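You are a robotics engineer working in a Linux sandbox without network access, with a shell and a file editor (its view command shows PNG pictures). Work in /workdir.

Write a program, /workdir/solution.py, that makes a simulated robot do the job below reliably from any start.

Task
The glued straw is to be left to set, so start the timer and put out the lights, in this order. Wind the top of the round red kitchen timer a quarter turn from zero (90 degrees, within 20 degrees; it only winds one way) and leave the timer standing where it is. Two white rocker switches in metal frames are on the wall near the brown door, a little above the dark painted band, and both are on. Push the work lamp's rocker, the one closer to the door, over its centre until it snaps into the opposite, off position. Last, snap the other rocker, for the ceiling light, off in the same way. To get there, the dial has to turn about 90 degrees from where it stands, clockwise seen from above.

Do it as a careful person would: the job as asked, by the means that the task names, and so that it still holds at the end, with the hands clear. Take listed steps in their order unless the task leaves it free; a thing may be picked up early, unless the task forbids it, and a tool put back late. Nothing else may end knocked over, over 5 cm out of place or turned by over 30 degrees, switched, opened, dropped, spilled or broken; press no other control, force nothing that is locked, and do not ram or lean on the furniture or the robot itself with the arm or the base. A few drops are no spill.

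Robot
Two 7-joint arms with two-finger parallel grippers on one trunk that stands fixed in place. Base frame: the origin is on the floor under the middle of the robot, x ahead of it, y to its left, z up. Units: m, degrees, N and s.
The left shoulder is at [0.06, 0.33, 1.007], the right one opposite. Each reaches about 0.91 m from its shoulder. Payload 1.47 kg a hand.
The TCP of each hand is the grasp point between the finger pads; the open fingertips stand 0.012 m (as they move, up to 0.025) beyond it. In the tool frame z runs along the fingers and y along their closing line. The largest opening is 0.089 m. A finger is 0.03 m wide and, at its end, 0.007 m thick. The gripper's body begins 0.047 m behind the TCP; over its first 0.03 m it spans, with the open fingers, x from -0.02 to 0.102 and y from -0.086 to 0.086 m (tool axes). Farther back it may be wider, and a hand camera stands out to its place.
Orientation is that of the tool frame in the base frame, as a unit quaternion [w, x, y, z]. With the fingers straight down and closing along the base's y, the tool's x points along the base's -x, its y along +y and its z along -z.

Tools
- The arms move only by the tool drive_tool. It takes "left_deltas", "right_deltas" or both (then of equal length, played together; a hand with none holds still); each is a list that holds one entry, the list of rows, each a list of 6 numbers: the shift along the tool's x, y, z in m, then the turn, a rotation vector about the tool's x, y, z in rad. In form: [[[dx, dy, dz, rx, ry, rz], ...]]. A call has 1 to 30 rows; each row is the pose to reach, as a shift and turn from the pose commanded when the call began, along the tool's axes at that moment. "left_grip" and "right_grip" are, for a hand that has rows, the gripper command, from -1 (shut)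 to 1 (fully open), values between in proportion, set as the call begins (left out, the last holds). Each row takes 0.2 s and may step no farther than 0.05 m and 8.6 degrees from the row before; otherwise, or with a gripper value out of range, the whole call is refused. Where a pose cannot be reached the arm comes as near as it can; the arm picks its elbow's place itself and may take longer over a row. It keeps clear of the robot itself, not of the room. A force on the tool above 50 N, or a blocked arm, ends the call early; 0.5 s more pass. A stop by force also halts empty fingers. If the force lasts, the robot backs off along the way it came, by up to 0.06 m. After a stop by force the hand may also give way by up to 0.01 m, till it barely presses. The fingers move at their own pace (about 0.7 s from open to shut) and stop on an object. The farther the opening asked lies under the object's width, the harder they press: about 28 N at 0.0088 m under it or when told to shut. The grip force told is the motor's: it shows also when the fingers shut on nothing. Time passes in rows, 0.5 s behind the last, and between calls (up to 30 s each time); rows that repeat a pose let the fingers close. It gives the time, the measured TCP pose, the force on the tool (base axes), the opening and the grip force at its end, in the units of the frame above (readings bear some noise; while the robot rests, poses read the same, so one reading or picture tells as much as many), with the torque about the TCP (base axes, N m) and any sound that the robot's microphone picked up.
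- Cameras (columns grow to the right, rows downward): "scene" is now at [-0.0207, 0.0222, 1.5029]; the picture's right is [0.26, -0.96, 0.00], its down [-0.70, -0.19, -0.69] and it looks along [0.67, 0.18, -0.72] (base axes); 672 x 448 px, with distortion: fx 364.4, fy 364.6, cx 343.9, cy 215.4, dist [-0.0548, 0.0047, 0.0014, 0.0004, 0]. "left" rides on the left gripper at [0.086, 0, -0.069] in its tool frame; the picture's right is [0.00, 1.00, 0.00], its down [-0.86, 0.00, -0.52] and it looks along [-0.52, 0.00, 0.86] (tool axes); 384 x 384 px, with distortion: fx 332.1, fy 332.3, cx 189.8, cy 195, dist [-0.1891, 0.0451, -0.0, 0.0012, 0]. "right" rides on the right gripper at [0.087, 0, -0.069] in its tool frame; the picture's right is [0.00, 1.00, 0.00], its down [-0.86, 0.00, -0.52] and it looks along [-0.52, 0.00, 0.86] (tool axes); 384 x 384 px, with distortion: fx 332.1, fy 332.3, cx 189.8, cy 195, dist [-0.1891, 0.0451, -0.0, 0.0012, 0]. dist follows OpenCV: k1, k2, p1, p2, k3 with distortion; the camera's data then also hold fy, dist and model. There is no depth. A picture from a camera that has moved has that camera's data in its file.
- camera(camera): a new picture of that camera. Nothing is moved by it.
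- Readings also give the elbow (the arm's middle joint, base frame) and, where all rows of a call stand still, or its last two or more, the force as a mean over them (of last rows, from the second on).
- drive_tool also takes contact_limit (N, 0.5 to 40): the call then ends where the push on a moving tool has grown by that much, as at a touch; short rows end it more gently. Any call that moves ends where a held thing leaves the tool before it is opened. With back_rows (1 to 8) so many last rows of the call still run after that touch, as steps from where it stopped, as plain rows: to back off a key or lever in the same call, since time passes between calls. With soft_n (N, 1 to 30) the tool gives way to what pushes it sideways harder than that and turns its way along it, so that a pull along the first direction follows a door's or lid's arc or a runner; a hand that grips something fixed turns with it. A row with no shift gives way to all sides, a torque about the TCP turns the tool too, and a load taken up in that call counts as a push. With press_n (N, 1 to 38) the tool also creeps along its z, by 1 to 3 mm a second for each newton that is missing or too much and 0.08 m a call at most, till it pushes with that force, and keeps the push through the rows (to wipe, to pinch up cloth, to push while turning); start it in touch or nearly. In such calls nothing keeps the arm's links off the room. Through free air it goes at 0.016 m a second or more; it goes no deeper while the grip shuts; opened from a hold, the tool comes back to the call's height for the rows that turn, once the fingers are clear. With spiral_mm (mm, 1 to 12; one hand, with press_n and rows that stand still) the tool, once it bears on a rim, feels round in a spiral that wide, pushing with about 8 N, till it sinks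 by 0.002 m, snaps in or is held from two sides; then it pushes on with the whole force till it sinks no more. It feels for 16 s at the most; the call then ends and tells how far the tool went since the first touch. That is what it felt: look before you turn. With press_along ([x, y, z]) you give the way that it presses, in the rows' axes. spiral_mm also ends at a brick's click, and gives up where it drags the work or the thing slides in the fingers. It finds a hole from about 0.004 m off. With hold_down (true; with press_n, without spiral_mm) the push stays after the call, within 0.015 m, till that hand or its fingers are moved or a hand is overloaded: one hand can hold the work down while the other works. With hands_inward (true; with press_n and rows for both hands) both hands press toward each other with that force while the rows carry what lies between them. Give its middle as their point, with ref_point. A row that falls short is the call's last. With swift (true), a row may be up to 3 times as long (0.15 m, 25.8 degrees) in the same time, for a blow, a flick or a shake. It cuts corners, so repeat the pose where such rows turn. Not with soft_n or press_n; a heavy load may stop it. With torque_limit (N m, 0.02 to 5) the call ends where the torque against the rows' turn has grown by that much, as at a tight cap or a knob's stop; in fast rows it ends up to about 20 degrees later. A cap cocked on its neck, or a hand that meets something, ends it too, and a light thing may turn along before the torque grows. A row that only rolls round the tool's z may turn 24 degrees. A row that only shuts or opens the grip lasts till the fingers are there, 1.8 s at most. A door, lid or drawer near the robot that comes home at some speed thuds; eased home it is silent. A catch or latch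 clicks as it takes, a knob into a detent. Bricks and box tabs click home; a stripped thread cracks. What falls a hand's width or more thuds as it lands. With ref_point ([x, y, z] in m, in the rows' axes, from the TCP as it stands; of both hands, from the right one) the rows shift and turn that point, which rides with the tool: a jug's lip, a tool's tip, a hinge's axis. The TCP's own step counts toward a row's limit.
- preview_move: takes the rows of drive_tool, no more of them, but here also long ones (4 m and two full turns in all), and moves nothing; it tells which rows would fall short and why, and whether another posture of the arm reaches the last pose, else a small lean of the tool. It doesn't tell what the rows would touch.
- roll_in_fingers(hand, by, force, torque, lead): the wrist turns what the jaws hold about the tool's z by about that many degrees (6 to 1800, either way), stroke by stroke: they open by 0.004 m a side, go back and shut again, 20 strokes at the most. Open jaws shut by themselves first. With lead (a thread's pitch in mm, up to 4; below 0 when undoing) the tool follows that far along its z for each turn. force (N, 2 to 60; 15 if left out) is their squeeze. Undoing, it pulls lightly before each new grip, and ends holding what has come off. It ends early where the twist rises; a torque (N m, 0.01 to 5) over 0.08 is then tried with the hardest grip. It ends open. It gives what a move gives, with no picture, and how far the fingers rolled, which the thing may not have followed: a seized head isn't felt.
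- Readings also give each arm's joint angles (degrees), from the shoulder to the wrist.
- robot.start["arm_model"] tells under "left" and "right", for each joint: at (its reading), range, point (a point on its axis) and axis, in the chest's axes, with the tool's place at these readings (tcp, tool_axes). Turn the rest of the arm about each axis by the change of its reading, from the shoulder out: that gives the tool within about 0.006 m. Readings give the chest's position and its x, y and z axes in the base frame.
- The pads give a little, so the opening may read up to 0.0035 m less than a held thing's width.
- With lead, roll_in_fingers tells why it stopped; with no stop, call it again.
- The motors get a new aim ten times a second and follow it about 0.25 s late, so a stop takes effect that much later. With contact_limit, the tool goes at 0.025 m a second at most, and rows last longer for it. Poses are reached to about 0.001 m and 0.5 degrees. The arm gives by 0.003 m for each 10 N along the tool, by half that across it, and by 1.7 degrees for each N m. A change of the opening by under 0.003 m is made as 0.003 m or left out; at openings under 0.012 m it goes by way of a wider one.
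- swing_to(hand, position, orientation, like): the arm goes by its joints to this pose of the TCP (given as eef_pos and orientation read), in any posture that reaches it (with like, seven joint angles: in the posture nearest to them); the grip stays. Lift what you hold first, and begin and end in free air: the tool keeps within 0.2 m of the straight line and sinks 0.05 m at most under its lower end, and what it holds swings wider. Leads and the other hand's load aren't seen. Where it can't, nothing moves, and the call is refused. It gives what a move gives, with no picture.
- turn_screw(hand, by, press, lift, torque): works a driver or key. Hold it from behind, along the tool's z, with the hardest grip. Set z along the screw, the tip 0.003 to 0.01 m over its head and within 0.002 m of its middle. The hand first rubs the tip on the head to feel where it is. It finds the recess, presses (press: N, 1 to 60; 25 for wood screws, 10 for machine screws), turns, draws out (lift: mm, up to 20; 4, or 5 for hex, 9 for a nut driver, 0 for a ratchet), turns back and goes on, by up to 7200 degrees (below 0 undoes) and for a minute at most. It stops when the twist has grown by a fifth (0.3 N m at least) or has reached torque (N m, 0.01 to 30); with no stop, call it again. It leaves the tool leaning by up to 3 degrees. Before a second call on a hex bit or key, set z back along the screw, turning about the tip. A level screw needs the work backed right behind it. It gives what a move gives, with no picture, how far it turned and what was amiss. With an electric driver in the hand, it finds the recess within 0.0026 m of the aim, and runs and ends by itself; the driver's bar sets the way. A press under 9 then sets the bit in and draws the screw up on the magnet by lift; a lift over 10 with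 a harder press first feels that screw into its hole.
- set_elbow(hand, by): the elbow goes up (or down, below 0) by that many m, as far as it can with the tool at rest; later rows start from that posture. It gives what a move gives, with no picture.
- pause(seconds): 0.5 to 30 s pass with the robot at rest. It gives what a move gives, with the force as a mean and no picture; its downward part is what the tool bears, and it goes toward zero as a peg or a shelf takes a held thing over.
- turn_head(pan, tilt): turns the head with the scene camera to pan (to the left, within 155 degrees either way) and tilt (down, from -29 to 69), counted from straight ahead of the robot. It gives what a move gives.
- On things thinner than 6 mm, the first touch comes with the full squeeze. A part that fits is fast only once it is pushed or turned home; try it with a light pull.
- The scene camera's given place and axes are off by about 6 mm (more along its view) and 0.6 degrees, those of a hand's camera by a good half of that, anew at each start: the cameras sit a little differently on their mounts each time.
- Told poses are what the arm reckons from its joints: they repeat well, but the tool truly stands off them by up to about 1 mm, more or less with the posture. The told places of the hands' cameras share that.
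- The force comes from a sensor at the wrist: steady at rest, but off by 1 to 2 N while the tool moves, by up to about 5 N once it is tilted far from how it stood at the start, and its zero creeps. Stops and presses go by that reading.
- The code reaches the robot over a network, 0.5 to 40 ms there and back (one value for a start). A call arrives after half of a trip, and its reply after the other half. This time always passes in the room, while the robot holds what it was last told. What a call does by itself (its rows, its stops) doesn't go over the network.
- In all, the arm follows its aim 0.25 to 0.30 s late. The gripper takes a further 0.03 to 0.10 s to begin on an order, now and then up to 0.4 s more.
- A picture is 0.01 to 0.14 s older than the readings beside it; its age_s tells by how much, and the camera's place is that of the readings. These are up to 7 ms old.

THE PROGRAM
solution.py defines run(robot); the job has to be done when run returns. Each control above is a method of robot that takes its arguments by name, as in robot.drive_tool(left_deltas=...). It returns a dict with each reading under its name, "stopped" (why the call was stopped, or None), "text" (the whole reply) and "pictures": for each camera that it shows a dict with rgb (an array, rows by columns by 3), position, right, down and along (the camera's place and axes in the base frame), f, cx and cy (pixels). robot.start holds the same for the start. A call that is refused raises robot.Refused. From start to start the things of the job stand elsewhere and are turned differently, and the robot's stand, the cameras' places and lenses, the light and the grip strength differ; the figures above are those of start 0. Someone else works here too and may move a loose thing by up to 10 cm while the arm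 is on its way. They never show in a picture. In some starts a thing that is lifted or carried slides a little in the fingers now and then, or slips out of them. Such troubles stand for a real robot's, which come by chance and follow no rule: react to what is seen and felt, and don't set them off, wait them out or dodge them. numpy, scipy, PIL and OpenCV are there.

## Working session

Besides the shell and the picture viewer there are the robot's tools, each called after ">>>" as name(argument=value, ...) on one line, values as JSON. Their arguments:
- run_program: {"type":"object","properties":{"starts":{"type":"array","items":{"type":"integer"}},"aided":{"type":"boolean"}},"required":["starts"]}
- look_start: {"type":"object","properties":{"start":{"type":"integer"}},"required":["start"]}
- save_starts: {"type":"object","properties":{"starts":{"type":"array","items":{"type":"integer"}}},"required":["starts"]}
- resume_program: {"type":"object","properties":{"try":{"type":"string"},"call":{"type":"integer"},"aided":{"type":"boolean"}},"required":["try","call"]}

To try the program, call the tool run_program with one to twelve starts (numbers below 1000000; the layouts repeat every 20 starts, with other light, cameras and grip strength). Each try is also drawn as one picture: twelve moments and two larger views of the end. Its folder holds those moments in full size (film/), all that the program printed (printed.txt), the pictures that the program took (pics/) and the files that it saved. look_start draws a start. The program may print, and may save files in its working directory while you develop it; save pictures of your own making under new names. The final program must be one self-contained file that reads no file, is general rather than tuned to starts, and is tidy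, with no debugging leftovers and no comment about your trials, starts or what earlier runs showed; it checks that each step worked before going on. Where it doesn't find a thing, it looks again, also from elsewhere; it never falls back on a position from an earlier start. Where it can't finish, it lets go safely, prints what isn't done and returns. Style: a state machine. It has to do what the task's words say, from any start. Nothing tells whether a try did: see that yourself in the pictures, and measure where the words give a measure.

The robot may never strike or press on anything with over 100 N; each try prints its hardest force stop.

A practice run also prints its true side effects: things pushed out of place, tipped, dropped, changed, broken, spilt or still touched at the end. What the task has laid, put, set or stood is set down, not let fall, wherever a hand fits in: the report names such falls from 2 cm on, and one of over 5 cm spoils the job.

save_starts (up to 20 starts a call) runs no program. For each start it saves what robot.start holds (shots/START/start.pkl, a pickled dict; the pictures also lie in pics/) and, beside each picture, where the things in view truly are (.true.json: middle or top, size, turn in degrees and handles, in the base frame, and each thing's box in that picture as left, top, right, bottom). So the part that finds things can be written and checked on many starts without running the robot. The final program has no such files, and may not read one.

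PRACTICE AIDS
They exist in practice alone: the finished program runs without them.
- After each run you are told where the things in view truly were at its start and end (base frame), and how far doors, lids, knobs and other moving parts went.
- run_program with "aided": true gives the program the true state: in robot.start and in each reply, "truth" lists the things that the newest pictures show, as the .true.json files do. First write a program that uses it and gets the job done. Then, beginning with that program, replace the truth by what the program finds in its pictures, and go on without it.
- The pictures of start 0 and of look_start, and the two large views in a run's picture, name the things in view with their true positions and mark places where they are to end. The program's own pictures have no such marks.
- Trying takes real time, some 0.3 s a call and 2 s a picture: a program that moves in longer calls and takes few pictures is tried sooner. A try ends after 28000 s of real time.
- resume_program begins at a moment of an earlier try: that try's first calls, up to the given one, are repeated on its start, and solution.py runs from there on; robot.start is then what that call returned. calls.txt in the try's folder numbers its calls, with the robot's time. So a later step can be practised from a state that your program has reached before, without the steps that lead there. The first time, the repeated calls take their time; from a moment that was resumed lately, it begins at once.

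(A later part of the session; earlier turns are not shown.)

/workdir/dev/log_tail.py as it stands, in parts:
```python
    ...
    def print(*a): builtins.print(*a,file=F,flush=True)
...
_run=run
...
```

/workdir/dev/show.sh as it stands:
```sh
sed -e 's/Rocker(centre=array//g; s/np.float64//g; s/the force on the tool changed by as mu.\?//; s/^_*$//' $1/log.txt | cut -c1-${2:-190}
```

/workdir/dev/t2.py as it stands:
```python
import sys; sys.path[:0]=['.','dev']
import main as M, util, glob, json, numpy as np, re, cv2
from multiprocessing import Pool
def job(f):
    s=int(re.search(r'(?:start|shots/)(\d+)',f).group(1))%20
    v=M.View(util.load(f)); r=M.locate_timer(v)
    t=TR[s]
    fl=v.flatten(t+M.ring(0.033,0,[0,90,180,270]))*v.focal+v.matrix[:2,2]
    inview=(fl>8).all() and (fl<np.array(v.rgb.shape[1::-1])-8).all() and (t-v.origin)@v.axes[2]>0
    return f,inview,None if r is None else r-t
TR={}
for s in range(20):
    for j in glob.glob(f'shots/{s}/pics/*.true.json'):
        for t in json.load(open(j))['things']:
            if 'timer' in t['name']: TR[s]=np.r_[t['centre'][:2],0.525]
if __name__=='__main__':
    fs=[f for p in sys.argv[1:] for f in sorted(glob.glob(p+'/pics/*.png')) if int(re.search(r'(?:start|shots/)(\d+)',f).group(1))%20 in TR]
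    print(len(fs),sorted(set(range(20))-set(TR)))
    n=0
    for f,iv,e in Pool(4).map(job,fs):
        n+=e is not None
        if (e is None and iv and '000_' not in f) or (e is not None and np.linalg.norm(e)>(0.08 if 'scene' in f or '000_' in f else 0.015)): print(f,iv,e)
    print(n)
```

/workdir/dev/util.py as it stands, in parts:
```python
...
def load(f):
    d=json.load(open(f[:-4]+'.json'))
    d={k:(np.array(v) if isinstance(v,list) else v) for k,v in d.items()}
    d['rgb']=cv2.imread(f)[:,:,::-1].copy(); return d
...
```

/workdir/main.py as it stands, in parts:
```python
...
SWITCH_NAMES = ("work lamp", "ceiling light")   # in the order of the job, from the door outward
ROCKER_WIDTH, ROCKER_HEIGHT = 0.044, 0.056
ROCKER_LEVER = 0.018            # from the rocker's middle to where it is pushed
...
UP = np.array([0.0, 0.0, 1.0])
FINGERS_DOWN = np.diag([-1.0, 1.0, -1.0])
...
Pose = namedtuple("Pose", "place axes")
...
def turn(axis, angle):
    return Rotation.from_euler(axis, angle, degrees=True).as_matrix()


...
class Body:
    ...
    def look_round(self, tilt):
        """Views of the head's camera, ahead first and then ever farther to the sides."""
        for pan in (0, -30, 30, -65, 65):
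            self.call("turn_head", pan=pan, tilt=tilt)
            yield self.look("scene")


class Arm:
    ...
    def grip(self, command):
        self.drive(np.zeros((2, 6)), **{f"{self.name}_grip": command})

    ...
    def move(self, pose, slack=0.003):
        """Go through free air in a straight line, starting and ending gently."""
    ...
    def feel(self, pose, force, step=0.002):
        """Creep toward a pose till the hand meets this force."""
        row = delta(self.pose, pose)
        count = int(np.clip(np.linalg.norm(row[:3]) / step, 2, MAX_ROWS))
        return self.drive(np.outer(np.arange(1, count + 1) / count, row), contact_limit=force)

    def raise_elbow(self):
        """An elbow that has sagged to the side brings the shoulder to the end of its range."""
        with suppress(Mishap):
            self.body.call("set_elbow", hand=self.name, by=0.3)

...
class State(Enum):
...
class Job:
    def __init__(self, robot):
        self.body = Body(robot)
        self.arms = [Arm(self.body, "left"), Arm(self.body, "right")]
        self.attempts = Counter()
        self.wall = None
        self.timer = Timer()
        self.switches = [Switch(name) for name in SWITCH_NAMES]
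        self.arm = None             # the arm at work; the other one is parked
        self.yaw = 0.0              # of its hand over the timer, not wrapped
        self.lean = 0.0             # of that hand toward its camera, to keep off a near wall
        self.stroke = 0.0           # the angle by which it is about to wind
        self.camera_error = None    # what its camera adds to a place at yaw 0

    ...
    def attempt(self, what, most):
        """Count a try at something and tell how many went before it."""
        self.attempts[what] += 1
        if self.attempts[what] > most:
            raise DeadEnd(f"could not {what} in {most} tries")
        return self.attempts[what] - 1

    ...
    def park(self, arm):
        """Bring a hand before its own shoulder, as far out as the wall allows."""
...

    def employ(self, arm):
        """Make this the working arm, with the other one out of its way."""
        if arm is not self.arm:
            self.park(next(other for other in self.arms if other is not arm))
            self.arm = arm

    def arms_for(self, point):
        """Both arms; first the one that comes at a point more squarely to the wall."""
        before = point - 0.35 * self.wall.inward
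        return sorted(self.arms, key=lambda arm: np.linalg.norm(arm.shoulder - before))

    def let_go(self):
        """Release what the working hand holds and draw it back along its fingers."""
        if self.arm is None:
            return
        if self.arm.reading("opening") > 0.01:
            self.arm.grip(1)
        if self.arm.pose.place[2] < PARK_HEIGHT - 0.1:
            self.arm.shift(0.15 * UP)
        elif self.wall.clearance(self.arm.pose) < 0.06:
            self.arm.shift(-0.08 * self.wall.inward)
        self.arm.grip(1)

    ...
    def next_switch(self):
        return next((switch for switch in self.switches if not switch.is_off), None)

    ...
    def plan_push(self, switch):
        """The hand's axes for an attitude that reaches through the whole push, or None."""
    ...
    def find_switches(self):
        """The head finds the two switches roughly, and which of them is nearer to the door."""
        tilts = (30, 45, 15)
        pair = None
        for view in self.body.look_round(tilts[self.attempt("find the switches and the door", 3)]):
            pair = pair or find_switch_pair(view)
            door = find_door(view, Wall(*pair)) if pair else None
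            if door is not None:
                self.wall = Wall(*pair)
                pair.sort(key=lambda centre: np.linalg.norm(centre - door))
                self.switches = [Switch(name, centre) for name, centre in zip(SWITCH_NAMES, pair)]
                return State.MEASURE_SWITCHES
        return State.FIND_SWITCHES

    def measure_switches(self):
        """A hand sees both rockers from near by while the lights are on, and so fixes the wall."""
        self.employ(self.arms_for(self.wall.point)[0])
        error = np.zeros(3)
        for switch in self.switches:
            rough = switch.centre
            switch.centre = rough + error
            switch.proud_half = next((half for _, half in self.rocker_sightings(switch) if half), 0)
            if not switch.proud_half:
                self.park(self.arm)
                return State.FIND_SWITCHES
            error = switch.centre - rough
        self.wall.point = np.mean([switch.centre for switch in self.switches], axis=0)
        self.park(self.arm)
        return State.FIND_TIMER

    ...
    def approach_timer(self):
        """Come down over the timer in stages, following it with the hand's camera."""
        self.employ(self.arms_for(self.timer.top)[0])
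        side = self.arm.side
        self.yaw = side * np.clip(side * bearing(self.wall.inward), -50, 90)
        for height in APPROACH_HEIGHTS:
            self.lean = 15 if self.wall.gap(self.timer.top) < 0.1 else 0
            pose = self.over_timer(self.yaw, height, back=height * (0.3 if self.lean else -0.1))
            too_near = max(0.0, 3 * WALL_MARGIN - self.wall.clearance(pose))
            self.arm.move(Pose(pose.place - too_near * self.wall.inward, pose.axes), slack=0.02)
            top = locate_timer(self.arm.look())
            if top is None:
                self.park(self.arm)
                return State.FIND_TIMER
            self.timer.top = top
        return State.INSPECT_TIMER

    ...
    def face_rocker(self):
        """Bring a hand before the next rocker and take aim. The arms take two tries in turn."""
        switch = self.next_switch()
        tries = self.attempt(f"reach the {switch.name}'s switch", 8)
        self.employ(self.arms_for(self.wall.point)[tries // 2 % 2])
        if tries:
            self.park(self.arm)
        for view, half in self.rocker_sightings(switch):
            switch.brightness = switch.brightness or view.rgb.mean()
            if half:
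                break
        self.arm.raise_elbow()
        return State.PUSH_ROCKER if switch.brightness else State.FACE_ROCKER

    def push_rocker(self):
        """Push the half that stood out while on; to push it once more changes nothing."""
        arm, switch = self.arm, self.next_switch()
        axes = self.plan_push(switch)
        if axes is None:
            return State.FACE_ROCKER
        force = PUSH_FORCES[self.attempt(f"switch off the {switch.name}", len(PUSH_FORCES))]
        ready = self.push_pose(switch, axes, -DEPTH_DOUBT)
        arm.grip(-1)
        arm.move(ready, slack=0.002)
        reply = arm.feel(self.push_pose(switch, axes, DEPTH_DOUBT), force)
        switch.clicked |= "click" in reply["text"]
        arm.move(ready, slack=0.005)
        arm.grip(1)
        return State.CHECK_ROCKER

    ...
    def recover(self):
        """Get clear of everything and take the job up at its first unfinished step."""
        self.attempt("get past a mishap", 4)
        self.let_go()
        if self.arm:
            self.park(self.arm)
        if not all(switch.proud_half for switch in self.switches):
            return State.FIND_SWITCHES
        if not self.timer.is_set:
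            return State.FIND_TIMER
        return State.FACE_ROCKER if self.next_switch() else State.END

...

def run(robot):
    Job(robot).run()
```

```bash
cd /workdir && sh dev/show.sh runs/007_start33 175 | awk '/== FACE_ROCKER/{f=1} f' | grep -v "_grip'" | sed -E 's/\] \[[-0-9., ]*\] [-0-9.]+ 0\.0[0-9]* [-0-9.]+/]/' | head -90; ls shots/3/pics; python -c "
import json;print([t['name'] for t in json.load(open('shots/3/pics/000_scene.true.json'))['things']])"
```

```text
== FACE_ROCKER 94.0
   l 22  [0.5737, -0.1507, 1.1371] [165, -46, -92, 86, -69, 51, -147]   100.1
     find_rockers [([ 0.6602, -0.2348,  1.141 ]), tilt=(7.599417259879672))]
   set_elbow [174, -25, -121, 89, -36, 35, -161] [0.5743, -0.1507, 1.1371] None 101.5
== PUSH_ROCKER 101.5
   PREVIEW left hand would fall short: row 1, 2, 3, 4, 5, 6, 7, 8, 9, 10, 11, 12, 13, 14, 15, 16, 17, 18, 19, 20, 21, 22, 23, 24, 25, 26, 27, 28, 29, 30 (row 1: joint 1 at its
   PREVIEW left hand would fall short: row 7, 8, 9, 10, 11, 12, 13, 14, 15, 16, 17, 18, 19, 20, 21, 22, 23, 24, 25, 26, 27, 28, 29, 30 (row 7: joint 1 at its end (1 is at the 
   PREVIEW left hand would fall short: row 13, 14, 15, 16, 17, 18, 19, 20, 21, 22, 23, 24, 25, 26, 27, 28, 29, 30 (row 13: joint 1 at its end (1 is at the shoulder); short by 
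   PREVIEW left hand would fall short: row 18, 19, 20, 21, 22, 23, 24, 25, 26, 27, 28, 29, 30 (row 18: joint 1 at its end (1 is at the shoulder); short by 0.004 m and 0.0 degr
   PREVIEW left hand would fall short: row 19, 20, 21, 22, 23, 24, 25, 26, 27, 28, 29, 30 (row 19: joint 1 at its end (1 is at the shoulder); short by 0.004 m and 0.0 degrees;
== FACE_ROCKER 101.5
   l 22  [0.3388, 0.3294, 0.929] [60, -60, -50, 152, -42, 79, -141]   106.6
   set_elbow [17, -38, -16, 156, -11, 62, -170] [0.3389, 0.3292, 0.9293] None 108.0
   l 22  [0.5771, -0.1488, 1.1382] [165, -47, -92, 86, -69, 52, -147]   114.1
     find_rockers [([ 0.6601, -0.2353,  1.1408]), tilt=(6.577230423563555))]
   set_elbow [174, -25, -120, 89, -36, 35, -161] [0.5767, -0.1483, 1.1381] None 115.4
== PUSH_ROCKER 115.4
   PREVIEW left hand would fall short: row 1, 2, 3, 4, 5, 6, 7, 8, 9, 10, 11, 12, 13, 14, 15, 16, 17, 18, 19, 20, 21, 22, 23, 24, 25, 26, 27, 28, 29, 30 (row 1: joint 1 at its
   PREVIEW left hand would fall short: row 7, 8, 9, 10, 11, 12, 13, 14, 15, 16, 17, 18, 19, 20, 21, 22, 23, 24, 25, 26, 27, 28, 29, 30 (row 7: joint 1 at its end (1 is at the 
   PREVIEW left hand would fall short: row 13, 14, 15, 16, 17, 18, 19, 20, 21, 22, 23, 24, 25, 26, 27, 28, 29, 30 (row 13: joint 1 at its end (1 is at the shoulder); short by 
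   PREVIEW left hand would fall short: row 18, 19, 20, 21, 22, 23, 24, 25, 26, 27, 28, 29, 30 (row 18: joint 1 at its end (1 is at the shoulder); short by 0.005 m and 0.0 degr
   PREVIEW left hand would fall short: row 19, 20, 21, 22, 23, 24, 25, 26, 27, 28, 29, 30 (row 19: joint 1 at its end (1 is at the shoulder); short by 0.005 m and 0.0 degrees;
== FACE_ROCKER 115.4
   l 22  [0.3386, 0.3284, 0.9292] [60, -59, -50, 152, -42, 79, -141]   120.5
   set_elbow [17, -38, -15, 156, -11, 62, -170] [0.3387, 0.3285, 0.9294] None 122.0
   r 4  [0.3396, -0.3295, 0.9302] [18, -38, -16, 155, -11, 62, -170]   123.3
   set_elbow [18, -38, -16, 155, -11, 62, -170] [0.3394, -0.3295, 0.93] None 124.2
   r 15  [0.5759, -0.1504, 1.1374] [13, 4, 24, 97, -47, 78, -88]   127.7
     find_rockers [([ 0.6645, -0.2427,  1.1396]), tilt=(6.638054596823447))]
   set_elbow [13, 4, 24, 97, -47, 78, -88] [0.5757, -0.1507, 1.1376] None 128.6
== PUSH_ROCKER 128.6
   r 5  [0.6265, -0.2046, 1.1673] [9, 7, 20, 89, -47, 75, -97]   131.7
   r 29 {'contact_limit': 6.0} [0.6409, -0.219, 1.1681] [8, 8, 19, 88, -48, 74, -99] stopped in row 13 (right hand): ['heard: click'] 134.9
   r 3  [0.6261, -0.205, 1.1668] [9, 7, 20, 89, -47, 75, -97]   136.1
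== CHECK_ROCKER 137.6
   r 5  [0.5785, -0.1583, 1.1376] [13, 3, 23, 97, -47, 76, -89]   139.2
     find_rockers [([ 0.6657, -0.2432,  1.1403]), tilt=(-5.748042711020435))]
The work lamp is off.
== FACE_ROCKER 139.2
   r 14  [0.3402, -0.3291, 0.9289] [18, -38, -17, 155, -11, 62, -170]   142.6
   set_elbow [18, -38, -17, 155, -11, 62, -170] [0.3403, -0.3291, 0.9289] None 143.4
   l 21  [0.6814, -0.0436, 1.1369] [158, -44, -102, 80, -50, 44, -170]   148.2
     find_rockers [([ 0.7666, -0.129 ,  1.1413]), tilt=(6.084172091818632))]
   set_elbow [159, -39, -109, 81, -41, 40, -174] [0.6813, -0.0435, 1.1369] None 149.2
== PUSH_ROCKER 149.2
   PREVIEW left hand would fall short: row 7, 8, 9, 10, 11, 12, 13, 14, 15, 16, 17, 18, 19, 20, 21, 22, 23, 24, 25, 26, 27, 28, 29, 30 (row 7: joint 1 at its end (1 is at the 
   PREVIEW left hand would fall short: row 17, 18, 19, 20, 21, 22, 23, 24, 25, 26, 27, 28, 29, 30 (row 17: joint 1 at its end (1 is at the shoulder); short by 0.003 m and 0.0 
   PREVIEW left hand would fall short: row 23, 24, 25, 26, 27, 28, 29, 30 (row 23: joint 1 at its end (1 is at the shoulder); short by 0.006 m and 0.0 degrees; another posture
   PREVIEW left hand would fall short: row 28, 29, 30 (row 28: joint 1 at its end (1 is at the shoulder); short by 0.006 m and 0.0 degrees; another posture of the arm reaches 
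   PREVIEW left hand would fall short: row 27, 28, 29, 30 (row 27: joint 1 at its end (1 is at the shoulder); short by 0.005 m and 0.0 degrees; another posture of the arm reac
== FACE_ROCKER 149.2
   l 21  [0.342, 0.3315, 0.9295] [60, -60, -50, 152, -43, 79, -142]   154.1
   set_elbow [17, -38, -16, 155, -11, 62, -171] [0.3422, 0.3314, 0.9291] None 155.6
   l 21  [0.682, -0.044, 1.1383] [158, -44, -102, 79, -50, 45, -170]   160.3
     find_rockers [([ 0.7668, -0.1294,  1.1411]), tilt=(5.097877573751857))]
   set_elbow [160, -39, -110, 80, -40, 41, -175] [0.6821, -0.0437, 1.1382] None 161.3
== PUSH_ROCKER 161.3
   PREVIEW left hand would fall short: row 7, 8, 9, 10, 11, 12, 13, 14, 15, 16, 17, 18, 19, 20, 21, 22, 23, 24, 25, 26, 27, 28, 29, 30 (row 7: joint 1 at its end (1 is at the 
   PREVIEW left hand would fall short: row 17, 18, 19, 20, 21, 22, 23, 24, 25, 26, 27, 28, 29, 30 (row 17: joint 1 at its end (1 is at the shoulder); short by 0.003 m and 0.0 
   PREVIEW left hand would fall short: row 23, 24, 25, 26, 27, 28, 29, 30 (row 23: joint 1 at its end (1 is at the shoulder); short by 0.006 m and 0.0 degrees; another posture
   PREVIEW left hand would fall short: row 27, 28, 29, 30 (row 27: joint 1 at its end (1 is at the shoulder); short by 0.003 m and 0.0 degrees; another posture of the arm reac
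   PREVIEW left hand would fall short: row 27, 28, 29, 30 (row 27: joint 1 at its end (1 is at the shoulder); short by 0.005 m and 0.0 degrees; another posture of the arm reac
== FACE_ROCKER 161.3
   l 21  [0.3383, 0.3276, 0.9285] [58, -59, -49, 153, -41, 77, -142]   166.2
   set_elbow [22, -39, -20, 156, -14, 62, -167] [0.3387, 0.3281, 0.9274] None 167.6
   set_elbow [18, -38, -17, 155, -11, 62, -170] [0.3403, -0.3291, 0.929] None 168.4
   r 19  [0.6815, -0.0443, 1.1377] [36, 43, 8, 40, -51, 93, -98]   172.8
     find_rockers [([ 0.7717, -0.1374,  1.1392]), tilt=(5.185681822043734))]
   set_elbow [36, 43, 8, 40, -51, 93, -98] [0.6815, -0.0444, 1.1379] None 173.7
== PUSH_ROCKER 173.7
   PREVIEW right hand would fall short: row 1, 2, 3, 4, 5, 6, 7, 8, 9, 10, 11, 12, 13, 14, 15, 16, 17, 18, 19, 20, 21, 22, 23, 24, 25, 26, 27, 28, 29, 30 (row 1: the arm is st
   r 5  [0.7295, -0.102, 1.1632] [28, 30, 7, 63, -57, 72, -100]   176.8
   r 29 {'contact_limit': 6.0} [0.7438, -0.1146, 1.1632] [26, 32, 7, 61, -57, 70, -101] stopped in row 13 (right hand): ['heard: click'] 179.9
   r 3  [0.7295, -0.1025, 1.1623] [28, 30, 7, 64, -58, 71, -100]   181.1
== CHECK_ROCKER 182.6
   r 5  [0.687, -0.0522, 1.1361] [35, 42, 8, 42, -50, 91, -98]   184.2
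     find_rockers [([ 0.772 , -0.1378,  1.1406]), tilt=(-6.631829413137676))]
The ceiling light is off.
== WITHDRAW 184.2
   r 19  [0.3375, -0.3289, 0.9317] [20, -39, -18, 155, -13, 64, -168]   188.6
   set_elbow [9, -38, -8, 155, -6, 62, -174] [0.3375, -0.329, 0.9316] None 189.6
The job is done.
000_left.json
000_left.png
000_left.true.json
000_right.json
000_right.png
000_right.true.json
000_scene.json
000_scene.png
000_scene.true.json
['dial', 'work lamp switch rocker', 'ceiling light switch rocker']
```

```bash
cd /workdir && cat > /tmp/p.py <<'E'
s=open('main.py').read()
def rep(a,b,n=1):
    global s
    assert s.count(a)==n,(a,s.count(a))
    s=s.replace(a,b)
a=s.index('    def employ(self, arm):'); b=s.index('    def let_go')
s=s[:a]+'''    def other(self, arm):
        return next(other for other in self.arms if other is not arm)

    def employ(self, arm):
        """Make this the working arm, with the other one out of its way."""
        if arm is not self.arm:
            self.park(self.other(arm))
            self.arm = arm

    def arm_for(self, point, tries):
        """The arm nearer to a point; after a failed try, the arms take turns."""
        return sorted(self.arms, key=lambda arm: np.linalg.norm(arm.shoulder - point))[tries % 2]

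'''+s[b:]
rep('''        self.yaw = 0.0              # of its hand''','''        self.pusher = None          # the arm chosen for the switches
        self.yaw = 0.0              # of the working hand''')
rep('''        tilts = (30, 45, 15)
        pair = None
        for view in self.body.look_round(tilts[self.attempt("find the switches and the door", 3)]):
''','''        tries = self.attempt("find the switches and the door", len(SWITCH_TILTS))
        pair = None
        for view in self.body.look_round(SWITCH_TILTS[tries]):
''')
rep('''                return State.MEASURE_SWITCHES
''','''                self.pusher = self.arm_for(self.wall.point, tries)
                return State.MEASURE_SWITCHES
''')
rep('''ROCKER_WIDTH, ROCKER_HEIGHT = ''','''SWITCH_TILTS = (30, 45, 15, 35)                 # of the head, one search after another
ROCKER_WIDTH, ROCKER_HEIGHT = ''')
rep('''        self.employ(self.arms_for(self.wall.point)[0])
''','''        self.employ(self.pusher)
''')
rep('''self.employ(self.arms_for(self.timer.top)[0])''','''self.employ(self.arm_for(self.timer.top, self.mishaps))''')
rep('''        self.attempt("get past a mishap", 4)
''','''        self.mishaps = 1 + self.attempt("get past a mishap", 4)
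''')
rep('''        self.wall = None
''','''        self.mishaps = 0
        self.wall = None
''')
rep('''        """Bring a hand before the next rocker and take aim. The arms take two tries in turn."""
        switch = self.next_switch()
        tries = self.attempt(f"reach the {switch.name}'s switch", 8)
        self.employ(self.arms_for(self.wall.point)[tries // 2 % 2])
        if tries:
            self.park(self.arm)
''','''        """Bring a hand before the next rocker and take aim; after a failed try, the other hand."""
        switch = self.next_switch()
        if self.attempt(f"reach the {switch.name}'s switch", 8):
            self.pusher = self.other(self.pusher)
        self.employ(self.pusher)
''')
rep('''        self.arm.raise_elbow()
        return State.PUSH_ROCKER if''','''        return State.PUSH_ROCKER if''')
rep('''        axes = self.plan_push(switch)
        if axes is None:
            return''','''        axes = self.plan_push(switch)
        if axes is None:
            arm.raise_elbow()
            axes = self.plan_push(switch)
        if axes is None:
            return''')
open('main.py','w').write(s)
E
python /tmp/p.py && cat main.py dev/log_tail.py > solution.py; sed -i "s/if 'timer' in t/if 'dial' in t/" dev/t2.py; OMP_NUM_THREADS=1 python dev/t2.py 'runs/*' 'shots/*' | tail -30
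```

```text
666 []
runs/003_start0/pics/059_scene.png True None
runs/003_start0/pics/062_scene.png True None
runs/003_start0/pics/072_scene.png True None
runs/005_start27/pics/000_scene.png True [ 0.03682312 -0.00782084 -0.07899872]
447
```

>>> run_program(starts=[33,55,75])

```text
start 33: the program ran to its end; ended at 123 s after 87 calls; force stops 0; side effects: none; picture: runs/008_start33/film.png
truly, at the start (base frame, m): dial middle [0.441, 0.097, 0.511], turned to 0.0 degrees (shut 0.0, open 355.0); work lamp switch rocker middle [0.661, -0.237, 1.143], turned to 7.0 degrees (shut -7.0, open 7.0); ceiling light switch rocker middle [0.768, -0.131, 1.143], turned to 7.0 degrees (shut -7.0, open 7.0)
truly, at the end (base frame, m): dial middle [0.441, 0.096, 0.511], turned to 88.5 degrees (shut 0.0, open 355.0); work lamp switch rocker middle [0.661, -0.237, 1.143], turned to -7.0 degrees (shut -7.0, open 7.0); ceiling light switch rocker middle [0.768, -0.131, 1.143], turned to -7.0 degrees (shut -7.0, open 7.0)
truly, parts that move: dial turns from 0 (shut) to 355 (open) degrees: 0 at the start, 0 to 94.2 on the way, 88.5 at the end; work lamp switch rocker turns from -7 (shut) to 7 (open) degrees: 7 at the start, -7 to 7 on the way, -7 at the end; ceiling light switch rocker turns from -7 (shut) to 7 (open) degrees: 7 at the start, -7 to 7 on the way, -7 at the end
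The timer is wound by 94 degrees.
The work lamp is off.
The ceiling light is off.
The job is done.

start 55: the program ran to its end; ended at 121 s after 85 calls; force stops 0; side effects: none; picture: runs/008_start55/film.png
truly, at the start (base frame, m): dial middle [0.441, 0.097, 0.511], turned to 0.0 degrees (shut 0.0, open 355.0); work lamp switch rocker middle [0.591, -0.167, 1.143], turned to 7.0 degrees (shut -7.0, open 7.0); ceiling light switch rocker middle [0.697, -0.061, 1.143], turned to 7.0 degrees (shut -7.0, open 7.0)
truly, at the end (base frame, m): dial middle [0.442, 0.096, 0.511], turned to 88.8 degrees (shut 0.0, open 355.0); work lamp switch rocker middle [0.591, -0.167, 1.143], turned to -7.0 degrees (shut -7.0, open 7.0); ceiling light switch rocker middle [0.697, -0.061, 1.143], turned to -7.0 degrees (shut -7.0, open 7.0)
truly, parts that move: dial turns from 0 (shut) to 355 (open) degrees: 0 at the start, 0 to 94.7 on the way, 88.8 at the end; work lamp switch rocker turns from -7 (shut) to 7 (open) degrees: 7 at the start, -7 to 7 on the way, -7 at the end; ceiling light switch rocker turns from -7 (shut) to 7 (open) degrees: 7 at the start, -7 to 7 on the way, -7 at the end
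The timer is wound by 94 degrees.
The work lamp is off.
The ceiling light is off.
The job is done.

start 75: the program ran to its end; ended at 124 s after 87 calls; force stops 0; side effects: none; picture: runs/008_start75/film.png
truly, at the start (base frame, m): dial middle [0.441, 0.097, 0.511], turned to 0.0 degrees (shut 0.0, open 355.0); work lamp switch rocker middle [0.591, -0.167, 1.143], turned to 7.0 degrees (shut -7.0, open 7.0); ceiling light switch rocker middle [0.697, -0.061, 1.143], turned to 7.0 degrees (shut -7.0, open 7.0)
truly, at the end (base frame, m): dial middle [0.442, 0.095, 0.511], turned to 87.8 degrees (shut 0.0, open 355.0); work lamp switch rocker middle [0.591, -0.167, 1.143], turned to -7.0 degrees (shut -7.0, open 7.0); ceiling light switch rocker middle [0.697, -0.061, 1.143], turned to -7.0 degrees (shut -7.0, open 7.0)
truly, parts that move: dial turns from 0 (shut) to 355 (open) degrees: 0 at the start, 0 to 93.6 on the way, 87.8 at the end; work lamp switch rocker turns from -7 (shut) to 7 (open) degrees: 7 at the start, -7 to 7 on the way, -7 at the end; ceiling light switch rocker turns from -7 (shut) to 7 (open) degrees: 7 at the start, -7 to 7 on the way, -7 at the end
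The timer is wound by 93 degrees.
The work lamp is off.
The ceiling light is off.
The job is done.
```

```bash
cd /workdir && cat > dev/brief.sh <<'E'
sh dev/show.sh $1 ${2:-175} | grep -v "_grip'" | sed -E 's/\] \[[-0-9., ]*\] [-0-9.]+ 0\.0[0-9]* [-0-9.]+/]/; s/row [0-9, ]+\(/(/'
E
sh dev/brief.sh runs/008_start55 150 | awk '/== MEASURE_SW/{f=1} /== FIND_TIMER/{f=0} /== FACE_ROCKER/{f=1} f' | head -50
```

```text
== MEASURE_SWITCHES 8.9
   l 10  [0.3401, 0.3305, 0.9299] [31, -42, -29, 155, -20, 65, -162]   11.5
   set_elbow [9, -37, -9, 155, -6, 62, -175] [0.3404, 0.3303, 0.9299] None 12.7
   r 14  [0.4758, -0.0741, 1.1611] [51, 0, 2, 95, -45, 91, -81]   16.0
     find_rockers [([ 0.5864, -0.1666,  1.144 ]), tilt=(5.889954833084915))]
   r 4  [0.5224, -0.0895, 1.1309] [47, 4, -1, 96, -45, 84, -82]   17.4
     find_rockers [([ 0.5865, -0.1666,  1.144 ]), tilt=(6.737382724028101))]
   r 7  [0.6005, 0.0179, 1.141] [49, 37, -1, 48, -45, 96, -91]   19.4
     find_rockers [([ 0.6922, -0.0603,  1.144 ]), tilt=(5.817614062075781))]
   r 17  [0.3025, -0.1903, 0.9303] [45, -38, -14, 155, -10, 62, -142]   23.4
   set_elbow [45, -38, -14, 155, -10, 62, -142] [0.3026, -0.1903, 0.9303] None 24.2
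== FACE_ROCKER 86.3
   set_elbow [16, -38, -15, 155, -10, 62, -171] [0.3408, 0.3296, 0.9297] None 87.2
   r 14  [0.5013, -0.0822, 1.1411] [35, 2, 14, 97, -45, 87, -81]   90.5
     find_rockers [([ 0.5861, -0.1664,  1.1439]), tilt=(6.65887085425971))]
== PUSH_ROCKER 90.5
   r 5  [0.5474, -0.1287, 1.1719] [31, 2, 10, 93, -46, 84, -89]   93.6
   r 30 {'contact_limit': 6.0} [0.5696, -0.1496, 1.1719] [29, 3, 9, 92, -46, 81, -92] stopped in (right hand):
   r 4  [0.5475, -0.1286, 1.1721] [31, 2, 11, 92, -45, 84, -90]   99.3
== CHECK_ROCKER 101.0
   r 5  [0.5004, -0.0814, 1.1409] [35, 2, 15, 96, -45, 87, -81]   102.6
     find_rockers [([ 0.5867, -0.167 ,  1.1449]), tilt=(-7.815639577567059))]
The work lamp is off.
== FACE_ROCKER 102.6
   r 8  [0.6071, 0.0239, 1.1403] [44, 42, 13, 41, -54, 101, -90]   104.8
     find_rockers [([ 0.6928, -0.0608,  1.144 ]), tilt=(6.40669847290954))]
== PUSH_ROCKER 104.8
   PREVIEW right hand would fall short: (row 22: the arm is stretched; short by 0.003 m and 0.0 degrees; no clear postu
   r 5  [0.6504, -0.0255, 1.1678] [36, 26, 12, 67, -60, 81, -93]   107.9
   r 29 {'contact_limit': 6.0} [0.672, -0.0463, 1.168] [33, 27, 11, 66, -60, 79, -94] stopped in (right hand):
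   r 4  [0.6507, -0.0251, 1.1675] [36, 26, 12, 67, -60, 81, -93]   113.5
== CHECK_ROCKER 115.0
   r 5  [0.6071, 0.0241, 1.1409] [44, 42, 12, 41, -54, 101, -91]   116.5
     find_rockers [([ 0.6925, -0.0606,  1.1445]), tilt=(-6.804481317356152))]
The ceiling light is off.
== WITHDRAW 116.5
   r 17  [0.3009, -0.1881, 0.9299] [32, -37, -1, 156, -1, 61, -148]   120.5
   set_elbow [32, -37, -1, 156, -1, 61, -148] [0.3011, -0.1881, 0.93] None 121.4
The job is done.
```

View /workdir/runs/008_start55/film.png

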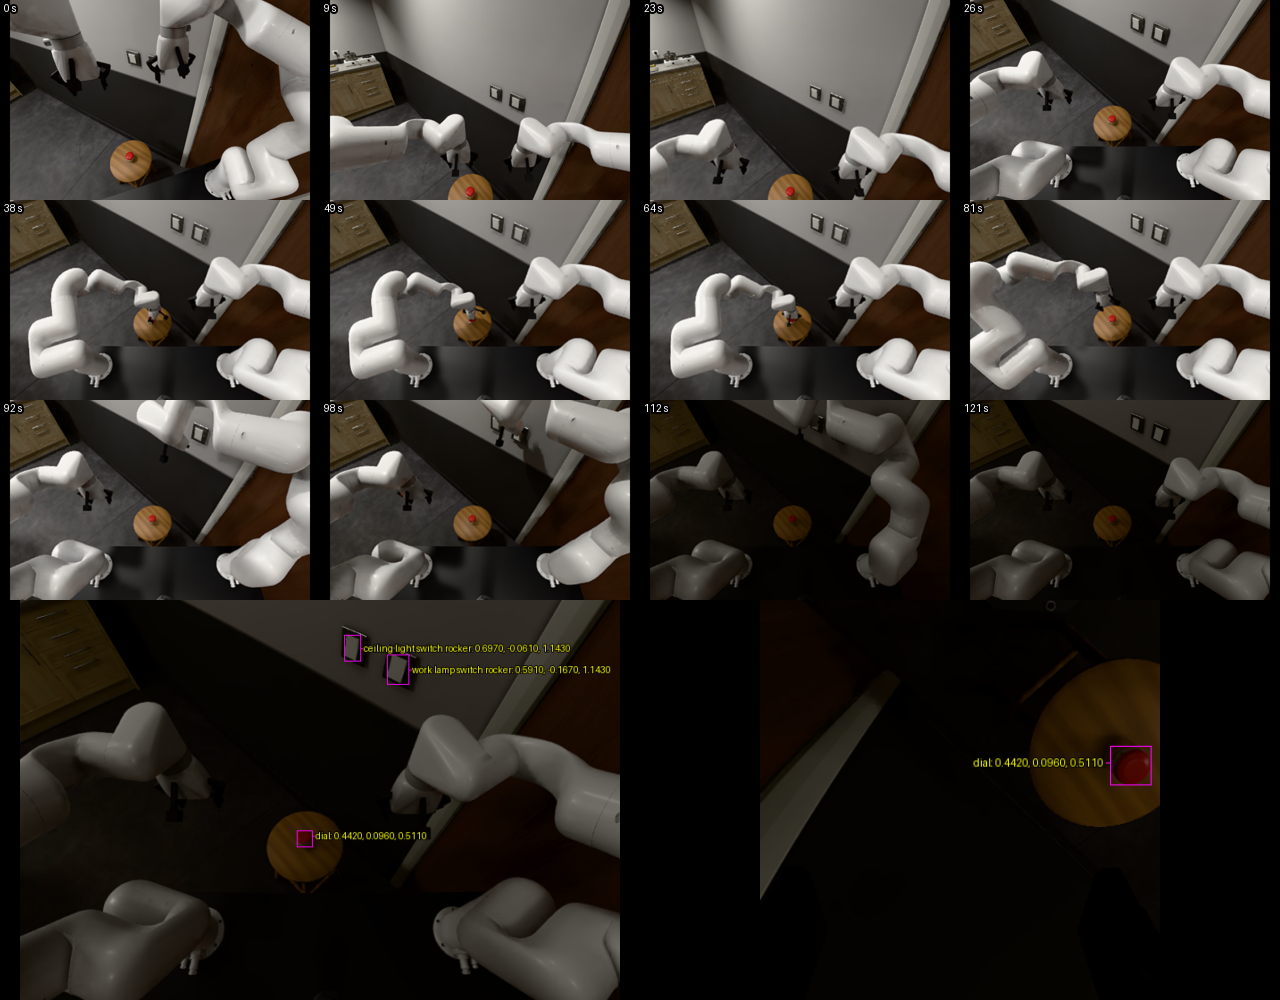

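>>> run_program(starts=[100,101,102,103,104,105,106,107,108,109,110,111])

```text
start 100: the program ran to its end; ended at 130 s after 85 calls; force stops 0; side effects: none; picture: runs/009_start100/film.png
truly, at the start (base frame, m): dial middle [0.44, 0.067, 0.511], turned to 0.0 degrees (shut 0.0, open 355.0); work lamp switch rocker middle [0.636, -0.05, 1.143], turned to 7.0 degrees (shut -7.0, open 7.0); ceiling light switch rocker middle [0.636, 0.1, 1.143], turned to 7.0 degrees (shut -7.0, open 7.0)
truly, at the end (base frame, m): dial middle [0.441, 0.066, 0.511], turned to 88.3 degrees (shut 0.0, open 355.0); work lamp switch rocker middle [0.636, -0.05, 1.143], turned to -7.0 degrees (shut -7.0, open 7.0); ceiling light switch rocker middle [0.636, 0.1, 1.143], turned to -7.0 degrees (shut -7.0, open 7.0)
truly, parts that move: dial turns from 0 (shut) to 355 (open) degrees: 0 at the start, 0 to 94.5 on the way, 88.3 at the end; work lamp switch rocker turns from -7 (shut) to 7 (open) degrees: 7 at the start, -7 to 7 on the way, -7 at the end; ceiling light switch rocker turns from -7 (shut) to 7 (open) degrees: 7 at the start, -7 to 7 on the way, -7 at the end
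The timer is wound by 95 degrees.
The work lamp is off.
The ceiling light is off.
The job is done.

start 101: the program ran to its end; ended at 128 s after 85 calls; force stops 0; side effects: none; picture: runs/009_start101/film.png
truly, at the start (base frame, m): dial middle [0.44, -0.037, 0.511], turned to 0.0 degrees (shut 0.0, open 355.0); work lamp switch rocker middle [0.636, -0.05, 1.143], turned to 7.0 degrees (shut -7.0, open 7.0); ceiling light switch rocker middle [0.636, 0.1, 1.143], turned to 7.0 degrees (shut -7.0, open 7.0)
truly, at the end (base frame, m): dial middle [0.441, -0.036, 0.511], turned to 88.3 degrees (shut 0.0, open 355.0); work lamp switch rocker middle [0.636, -0.05, 1.143], turned to -7.0 degrees (shut -7.0, open 7.0); ceiling light switch rocker middle [0.636, 0.1, 1.143], turned to -7.0 degrees (shut -7.0, open 7.0)
truly, parts that move: dial turns from 0 (shut) to 355 (open) degrees: 0 at the start, 0 to 93.8 on the way, 88.3 at the end; work lamp switch rocker turns from -7 (shut) to 7 (open) degrees: 7 at the start, -7 to 7 on the way, -7 at the end; ceiling light switch rocker turns from -7 (shut) to 7 (open) degrees: 7 at the start, -7 to 7 on the way, -7 at the end
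The timer is wound by 94 degrees.
The work lamp is off.
The ceiling light is off.
The job is done.

start 102: the program ran to its end; ended at 130 s after 85 calls; force stops 0; side effects: none; picture: runs/009_start102/film.png
truly, at the start (base frame, m): dial middle [0.49, -0.143, 0.511], turned to 0.0 degrees (shut 0.0, open 355.0); work lamp switch rocker middle [0.686, -0.05, 1.143], turned to 7.0 degrees (shut -7.0, open 7.0); ceiling light switch rocker middle [0.686, 0.1, 1.143], turned to 7.0 degrees (shut -7.0, open 7.0)
truly, at the end (base frame, m): dial middle [0.491, -0.143, 0.511], turned to 88.6 degrees (shut 0.0, open 355.0); work lamp switch rocker middle [0.686, -0.05, 1.143], turned to -7.0 degrees (shut -7.0, open 7.0); ceiling light switch rocker middle [0.686, 0.1, 1.143], turned to -7.0 degrees (shut -7.0, open 7.0)
truly, parts that move: dial turns from 0 (shut) to 355 (open) degrees: 0 at the start, 0 to 94.5 on the way, 88.6 at the end; work lamp switch rocker turns from -7 (shut) to 7 (open) degrees: 7 at the start, -7 to 7 on the way, -7 at the end; ceiling light switch rocker turns from -7 (shut) to 7 (open) degrees: 7 at the start, -7 to 7 on the way, -7 at the end
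The timer is wound by 94 degrees.
The work lamp is off.
The ceiling light is off.
The job is done.

start 103: the program ran to its end; ended at 127 s after 83 calls; force stops 0; side effects: none; picture: runs/009_start103/film.png
truly, at the start (base frame, m): dial middle [0.44, -0.122, 0.511], turned to 0.0 degrees (shut 0.0, open 355.0); work lamp switch rocker middle [0.636, -0.15, 1.143], turned to 7.0 degrees (shut -7.0, open 7.0); ceiling light switch rocker middle [0.636, 0.0, 1.143], turned to 7.0 degrees (shut -7.0, open 7.0)
truly, at the end (base frame, m): dial middle [0.441, -0.12, 0.511], turned to 87.1 degrees (shut 0.0, open 355.0); work lamp switch rocker middle [0.636, -0.15, 1.143], turned to -7.0 degrees (shut -7.0, open 7.0); ceiling light switch rocker middle [0.636, 0.0, 1.143], turned to -7.0 degrees (shut -7.0, open 7.0)
truly, parts that move: dial turns from 0 (shut) to 355 (open) degrees: 0 at the start, 0 to 92.6 on the way, 87.1 at the end; work lamp switch rocker turns from -7 (shut) to 7 (open) degrees: 7 at the start, -7 to 7 on the way, -7 at the end; ceiling light switch rocker turns from -7 (shut) to 7 (open) degrees: 7 at the start, -7 to 7 on the way, -7 at the end
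The timer is wound by 92 degrees.
The work lamp is off.
The ceiling light is off.
The job is done.

start 104: the program ran to its end; ended at 127 s after 87 calls; force stops 0; side effects: none; picture: runs/009_start104/film.png
truly, at the start (base frame, m): dial middle [0.44, 0.111, 0.511], turned to 0.0 degrees (shut 0.0, open 355.0); work lamp switch rocker middle [0.636, -0.1, 1.143], turned to 7.0 degrees (shut -7.0, open 7.0); ceiling light switch rocker middle [0.636, 0.05, 1.143], turned to 7.0 degrees (shut -7.0, open 7.0)
truly, at the end (base frame, m): dial middle [0.441, 0.111, 0.511], turned to 88.5 degrees (shut 0.0, open 355.0); work lamp switch rocker middle [0.636, -0.1, 1.143], turned to -7.0 degrees (shut -7.0, open 7.0); ceiling light switch rocker middle [0.636, 0.05, 1.143], turned to -7.0 degrees (shut -7.0, open 7.0)
truly, parts that move: dial turns from 0 (shut) to 355 (open) degrees: 0 at the start, 0 to 94.6 on the way, 88.5 at the end; work lamp switch rocker turns from -7 (shut) to 7 (open) degrees: 7 at the start, -7 to 7 on the way, -7 at the end; ceiling light switch rocker turns from -7 (shut) to 7 (open) degrees: 7 at the start, -7 to 7 on the way, -7 at the end
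The timer is wound by 95 degrees.
The work lamp is off.
The ceiling light is off.
The job is done.

start 105: the program ran to its end; ended at 128 s after 83 calls; force stops 0; side effects: none; picture: runs/009_start105/film.png
truly, at the start (base frame, m): dial middle [0.431, -0.02, 0.511], turned to 0.0 degrees (shut 0.0, open 355.0); work lamp switch rocker middle [0.586, -0.1, 1.143], turned to 7.0 degrees (shut -7.0, open 7.0); ceiling light switch rocker middle [0.585, 0.05, 1.143], turned to 7.0 degrees (shut -7.0, open 7.0)
truly, at the end (base frame, m): dial middle [0.432, -0.02, 0.511], turned to 87.8 degrees (shut 0.0, open 355.0); work lamp switch rocker middle [0.586, -0.1, 1.143], turned to -7.0 degrees (shut -7.0, open 7.0); ceiling light switch rocker middle [0.585, 0.05, 1.143], turned to -7.0 degrees (shut -7.0, open 7.0)
truly, parts that move: dial turns from 0 (shut) to 355 (open) degrees: 0 at the start, 0 to 93.7 on the way, 87.8 at the end; work lamp switch rocker turns from -7 (shut) to 7 (open) degrees: 7 at the start, -7 to 7 on the way, -7 at the end; ceiling light switch rocker turns from -7 (shut) to 7 (open) degrees: 7 at the start, -7 to 7 on the way, -7 at the end
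The timer is wound by 93 degrees.
The work lamp is off.
The ceiling light is off.
The job is done.

start 106: the program ran to its end; ended at 126 s after 85 calls; force stops 0; side effects: none; picture: runs/009_start106/film.png
truly, at the start (base frame, m): dial middle [0.44, 0.084, 0.511], turned to 0.0 degrees (shut 0.0, open 355.0); work lamp switch rocker middle [0.636, -0.05, 1.143], turned to 7.0 degrees (shut -7.0, open 7.0); ceiling light switch rocker middle [0.635, 0.1, 1.143], turned to 7.0 degrees (shut -7.0, open 7.0)
truly, at the end (base frame, m): dial middle [0.44, 0.084, 0.511], turned to 88.3 degrees (shut 0.0, open 355.0); work lamp switch rocker middle [0.636, -0.05, 1.143], turned to -7.0 degrees (shut -7.0, open 7.0); ceiling light switch rocker middle [0.635, 0.1, 1.143], turned to -7.0 degrees (shut -7.0, open 7.0)
truly, parts that move: dial turns from 0 (shut) to 355 (open) degrees: 0 at the start, 0 to 94.6 on the way, 88.3 at the end; work lamp switch rocker turns from -7 (shut) to 7 (open) degrees: 7 at the start, -7 to 7 on the way, -7 at the end; ceiling light switch rocker turns from -7 (shut) to 7 (open) degrees: 7 at the start, -7 to 7 on the way, -7 at the end
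The timer is wound by 95 degrees.
The work lamp is off.
The ceiling light is off.
The job is done.

start 107: the program ran to its end; ended at 123 s after 83 calls; force stops 0; side effects: none; picture: runs/009_start107/film.png
truly, at the start (base frame, m): dial middle [0.44, -0.2, 0.511], turned to 0.0 degrees (shut 0.0, open 355.0); work lamp switch rocker middle [0.636, -0.1, 1.143], turned to 7.0 degrees (shut -7.0, open 7.0); ceiling light switch rocker middle [0.635, 0.05, 1.143], turned to 7.0 degrees (shut -7.0, open 7.0)
truly, at the end (base frame, m): dial middle [0.44, -0.2, 0.511], turned to 89.3 degrees (shut 0.0, open 355.0); work lamp switch rocker middle [0.636, -0.1, 1.143], turned to -7.0 degrees (shut -7.0, open 7.0); ceiling light switch rocker middle [0.635, 0.05, 1.143], turned to -7.0 degrees (shut -7.0, open 7.0)
truly, parts that move: dial turns from 0 (shut) to 355 (open) degrees: 0 at the start, 0 to 94.8 on the way, 89.3 at the end; work lamp switch rocker turns from -7 (shut) to 7 (open) degrees: 7 at the start, -7 to 7 on the way, -7 at the end; ceiling light switch rocker turns from -7 (shut) to 7 (open) degrees: 7 at the start, -7 to 7 on the way, -7 at the end
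The timer is wound by 95 degrees.
The work lamp is off.
The ceiling light is off.
The job is done.

start 108: the program ran to its end; ended at 121 s after 85 calls; force stops 0; side effects: none; picture: runs/009_start108/film.png
truly, at the start (base frame, m): dial middle [0.44, 0.081, 0.511], turned to 0.0 degrees (shut 0.0, open 355.0); work lamp switch rocker middle [0.636, -0.05, 1.143], turned to 7.0 degrees (shut -7.0, open 7.0); ceiling light switch rocker middle [0.636, 0.1, 1.143], turned to 7.0 degrees (shut -7.0, open 7.0)
truly, at the end (base frame, m): dial middle [0.442, 0.08, 0.511], turned to 86.9 degrees (shut 0.0, open 355.0); work lamp switch rocker middle [0.636, -0.05, 1.143], turned to -7.0 degrees (shut -7.0, open 7.0); ceiling light switch rocker middle [0.636, 0.1, 1.143], turned to -7.0 degrees (shut -7.0, open 7.0)
truly, parts that move: dial turns from 0 (shut) to 355 (open) degrees: 0 at the start, 0 to 92.6 on the way, 86.9 at the end; work lamp switch rocker turns from -7 (shut) to 7 (open) degrees: 7 at the start, -7 to 7 on the way, -7 at the end; ceiling light switch rocker turns from -7 (shut) to 7 (open) degrees: 7 at the start, -7 to 7 on the way, -7 at the end
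The timer is wound by 93 degrees.
The work lamp is off.
The ceiling light is off.
The job is done.

start 109: the program ran to its end; ended at 124 s after 87 calls; force stops 0; side effects: none; picture: runs/009_start109/film.png
truly, at the start (base frame, m): dial middle [0.44, 0.068, 0.511], turned to 0.0 degrees (shut 0.0, open 355.0); work lamp switch rocker middle [0.636, -0.1, 1.143], turned to 7.0 degrees (shut -7.0, open 7.0); ceiling light switch rocker middle [0.636, 0.05, 1.143], turned to 7.0 degrees (shut -7.0, open 7.0)
truly, at the end (base frame, m): dial middle [0.443, 0.066, 0.511], turned to 85.5 degrees (shut 0.0, open 355.0); work lamp switch rocker middle [0.636, -0.1, 1.143], turned to -7.0 degrees (shut -7.0, open 7.0); ceiling light switch rocker middle [0.636, 0.05, 1.143], turned to -7.0 degrees (shut -7.0, open 7.0)
truly, parts that move: dial turns from 0 (shut) to 355 (open) degrees: 0 at the start, 0 to 91.2 on the way, 85.5 at the end; work lamp switch rocker turns from -7 (shut) to 7 (open) degrees: 7 at the start, -7 to 7 on the way, -7 at the end; ceiling light switch rocker turns from -7 (shut) to 7 (open) degrees: 7 at the start, -7 to 7 on the way, -7 at the end
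The timer is wound by 93 degrees.
The work lamp is off.
The ceiling light is off.
The job is done.

start 110: the program ran to its end; ended at 124 s after 85 calls; force stops 0; side effects: none; picture: runs/009_start110/film.png
truly, at the start (base frame, m): dial middle [0.44, 0.107, 0.511], turned to 0.0 degrees (shut 0.0, open 355.0); work lamp switch rocker middle [0.636, -0.05, 1.143], turned to 7.0 degrees (shut -7.0, open 7.0); ceiling light switch rocker middle [0.636, 0.1, 1.143], turned to 7.0 degrees (shut -7.0, open 7.0)
truly, at the end (base frame, m): dial middle [0.441, 0.107, 0.511], turned to 88.7 degrees (shut 0.0, open 355.0); work lamp switch rocker middle [0.636, -0.05, 1.143], turned to -7.0 degrees (shut -7.0, open 7.0); ceiling light switch rocker middle [0.636, 0.1, 1.143], turned to -7.0 degrees (shut -7.0, open 7.0)
truly, parts that move: dial turns from 0 (shut) to 355 (open) degrees: 0 at the start, 0 to 94.5 on the way, 88.7 at the end; work lamp switch rocker turns from -7 (shut) to 7 (open) degrees: 7 at the start, -7 to 7 on the way, -7 at the end; ceiling light switch rocker turns from -7 (shut) to 7 (open) degrees: 7 at the start, -7 to 7 on the way, -7 at the end
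The timer is wound by 95 degrees.
The work lamp is off.
The ceiling light is off.
The job is done.

start 111: the program ran to its end; ended at 130 s after 83 calls; force stops 0; side effects: none; picture: runs/009_start111/film.png
truly, at the start (base frame, m): dial middle [0.423, -0.02, 0.511], turned to 0.0 degrees (shut 0.0, open 355.0); work lamp switch rocker middle [0.586, -0.1, 1.143], turned to 7.0 degrees (shut -7.0, open 7.0); ceiling light switch rocker middle [0.586, 0.05, 1.143], turned to 7.0 degrees (shut -7.0, open 7.0)
truly, at the end (base frame, m): dial middle [0.424, -0.018, 0.511], turned to 88.3 degrees (shut 0.0, open 355.0); work lamp switch rocker middle [0.586, -0.1, 1.143], turned to -7.0 degrees (shut -7.0, open 7.0); ceiling light switch rocker middle [0.586, 0.05, 1.143], turned to -7.0 degrees (shut -7.0, open 7.0)
truly, parts that move: dial turns from 0 (shut) to 355 (open) degrees: 0 at the start, 0 to 94 on the way, 88.3 at the end; work lamp switch rocker turns from -7 (shut) to 7 (open) degrees: 7 at the start, -7 to 7 on the way, -7 at the end; ceiling light switch rocker turns from -7 (shut) to 7 (open) degrees: 7 at the start, -7 to 7 on the way, -7 at the end
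The timer is wound by 95 degrees.
The work lamp is off.
The ceiling light is off.
The job is done.
```

```bash
cd /workdir && cat > dev/mk_harness.py <<'E'
import pickle, json, sys
SC=eval(sys.argv[1])
keys={}
for s,v in SC.items():
    st=pickle.load(open(f'shots/{s}/start.pkl','rb'))
    import glob
    c=[t['centre'] for j in glob.glob(f'shots/{s}/pics/*.true.json') for t in json.load(open(j))['things'] if t['name']=='dial'][0]
    keys[s]=(list(map(float,st['left_eef_pos'])),c,v)
open('solution.py','w').write(open('main.py').read()+open('dev/log_tail.py').read()+'''
KEYS=%r
def run(robot):
    _,c,(when,d,rot)=min(KEYS.values(),key=lambda k:np.linalg.norm(np.subtract(k[0],robot.start['left_eef_pos'])))
    f=getattr(Job,when); done=[]
    def g(self):
        r=f(self)
        if not done:
            done.append(1); _log('#### HARNESS begins')
            top=np.r_[c[:2],0.525]; arm=self.arm_for(top,0); back=arm.pose; low=back.place[2]<0.8
            y0=-rot/2+(20*arm.side if rot else 0)
            P=lambda p,y:Pose(p,turn('z',y)@FINGERS_DOWN)
            if not low: arm.move(P(top+0.25*UP,0),0.01)
            arm.move(P(top+0.06*UP,y0)); arm.move(P(top-0.02*UP,y0)); arm.grip(-1)
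            arm.move(P(top-0.012*UP,y0)); new=top+np.r_[d,0]
            arm.move(P(new-0.012*UP,y0+rot)); arm.feel(P(new-0.022*UP,y0+rot),3); arm.grip(1)
            arm.move(P(new+0.06*UP,y0+rot))
            if not low: arm.move(P(top+0.25*UP,0),0.01)
            arm.move(back)
            if not low: self.park(arm)
            _log('#### HARNESS ends')
        return r
    setattr(Job,when,g)
    _run(robot)
'''%keys)
E
python dev/mk_harness.py "{0:('find_timer',(-0.03,0.09),0),1:('approach_timer',(0,-0.09),40),4:('inspect_timer',(0,0.025),0),6:('inspect_timer',(0.03,-0.05),0),5:('find_timer',(0.085,0),0),8:('find_timer',(0.10,0),0),3:('find_timer',(-0.08,0),110)}"
```

```text
(no output)
```

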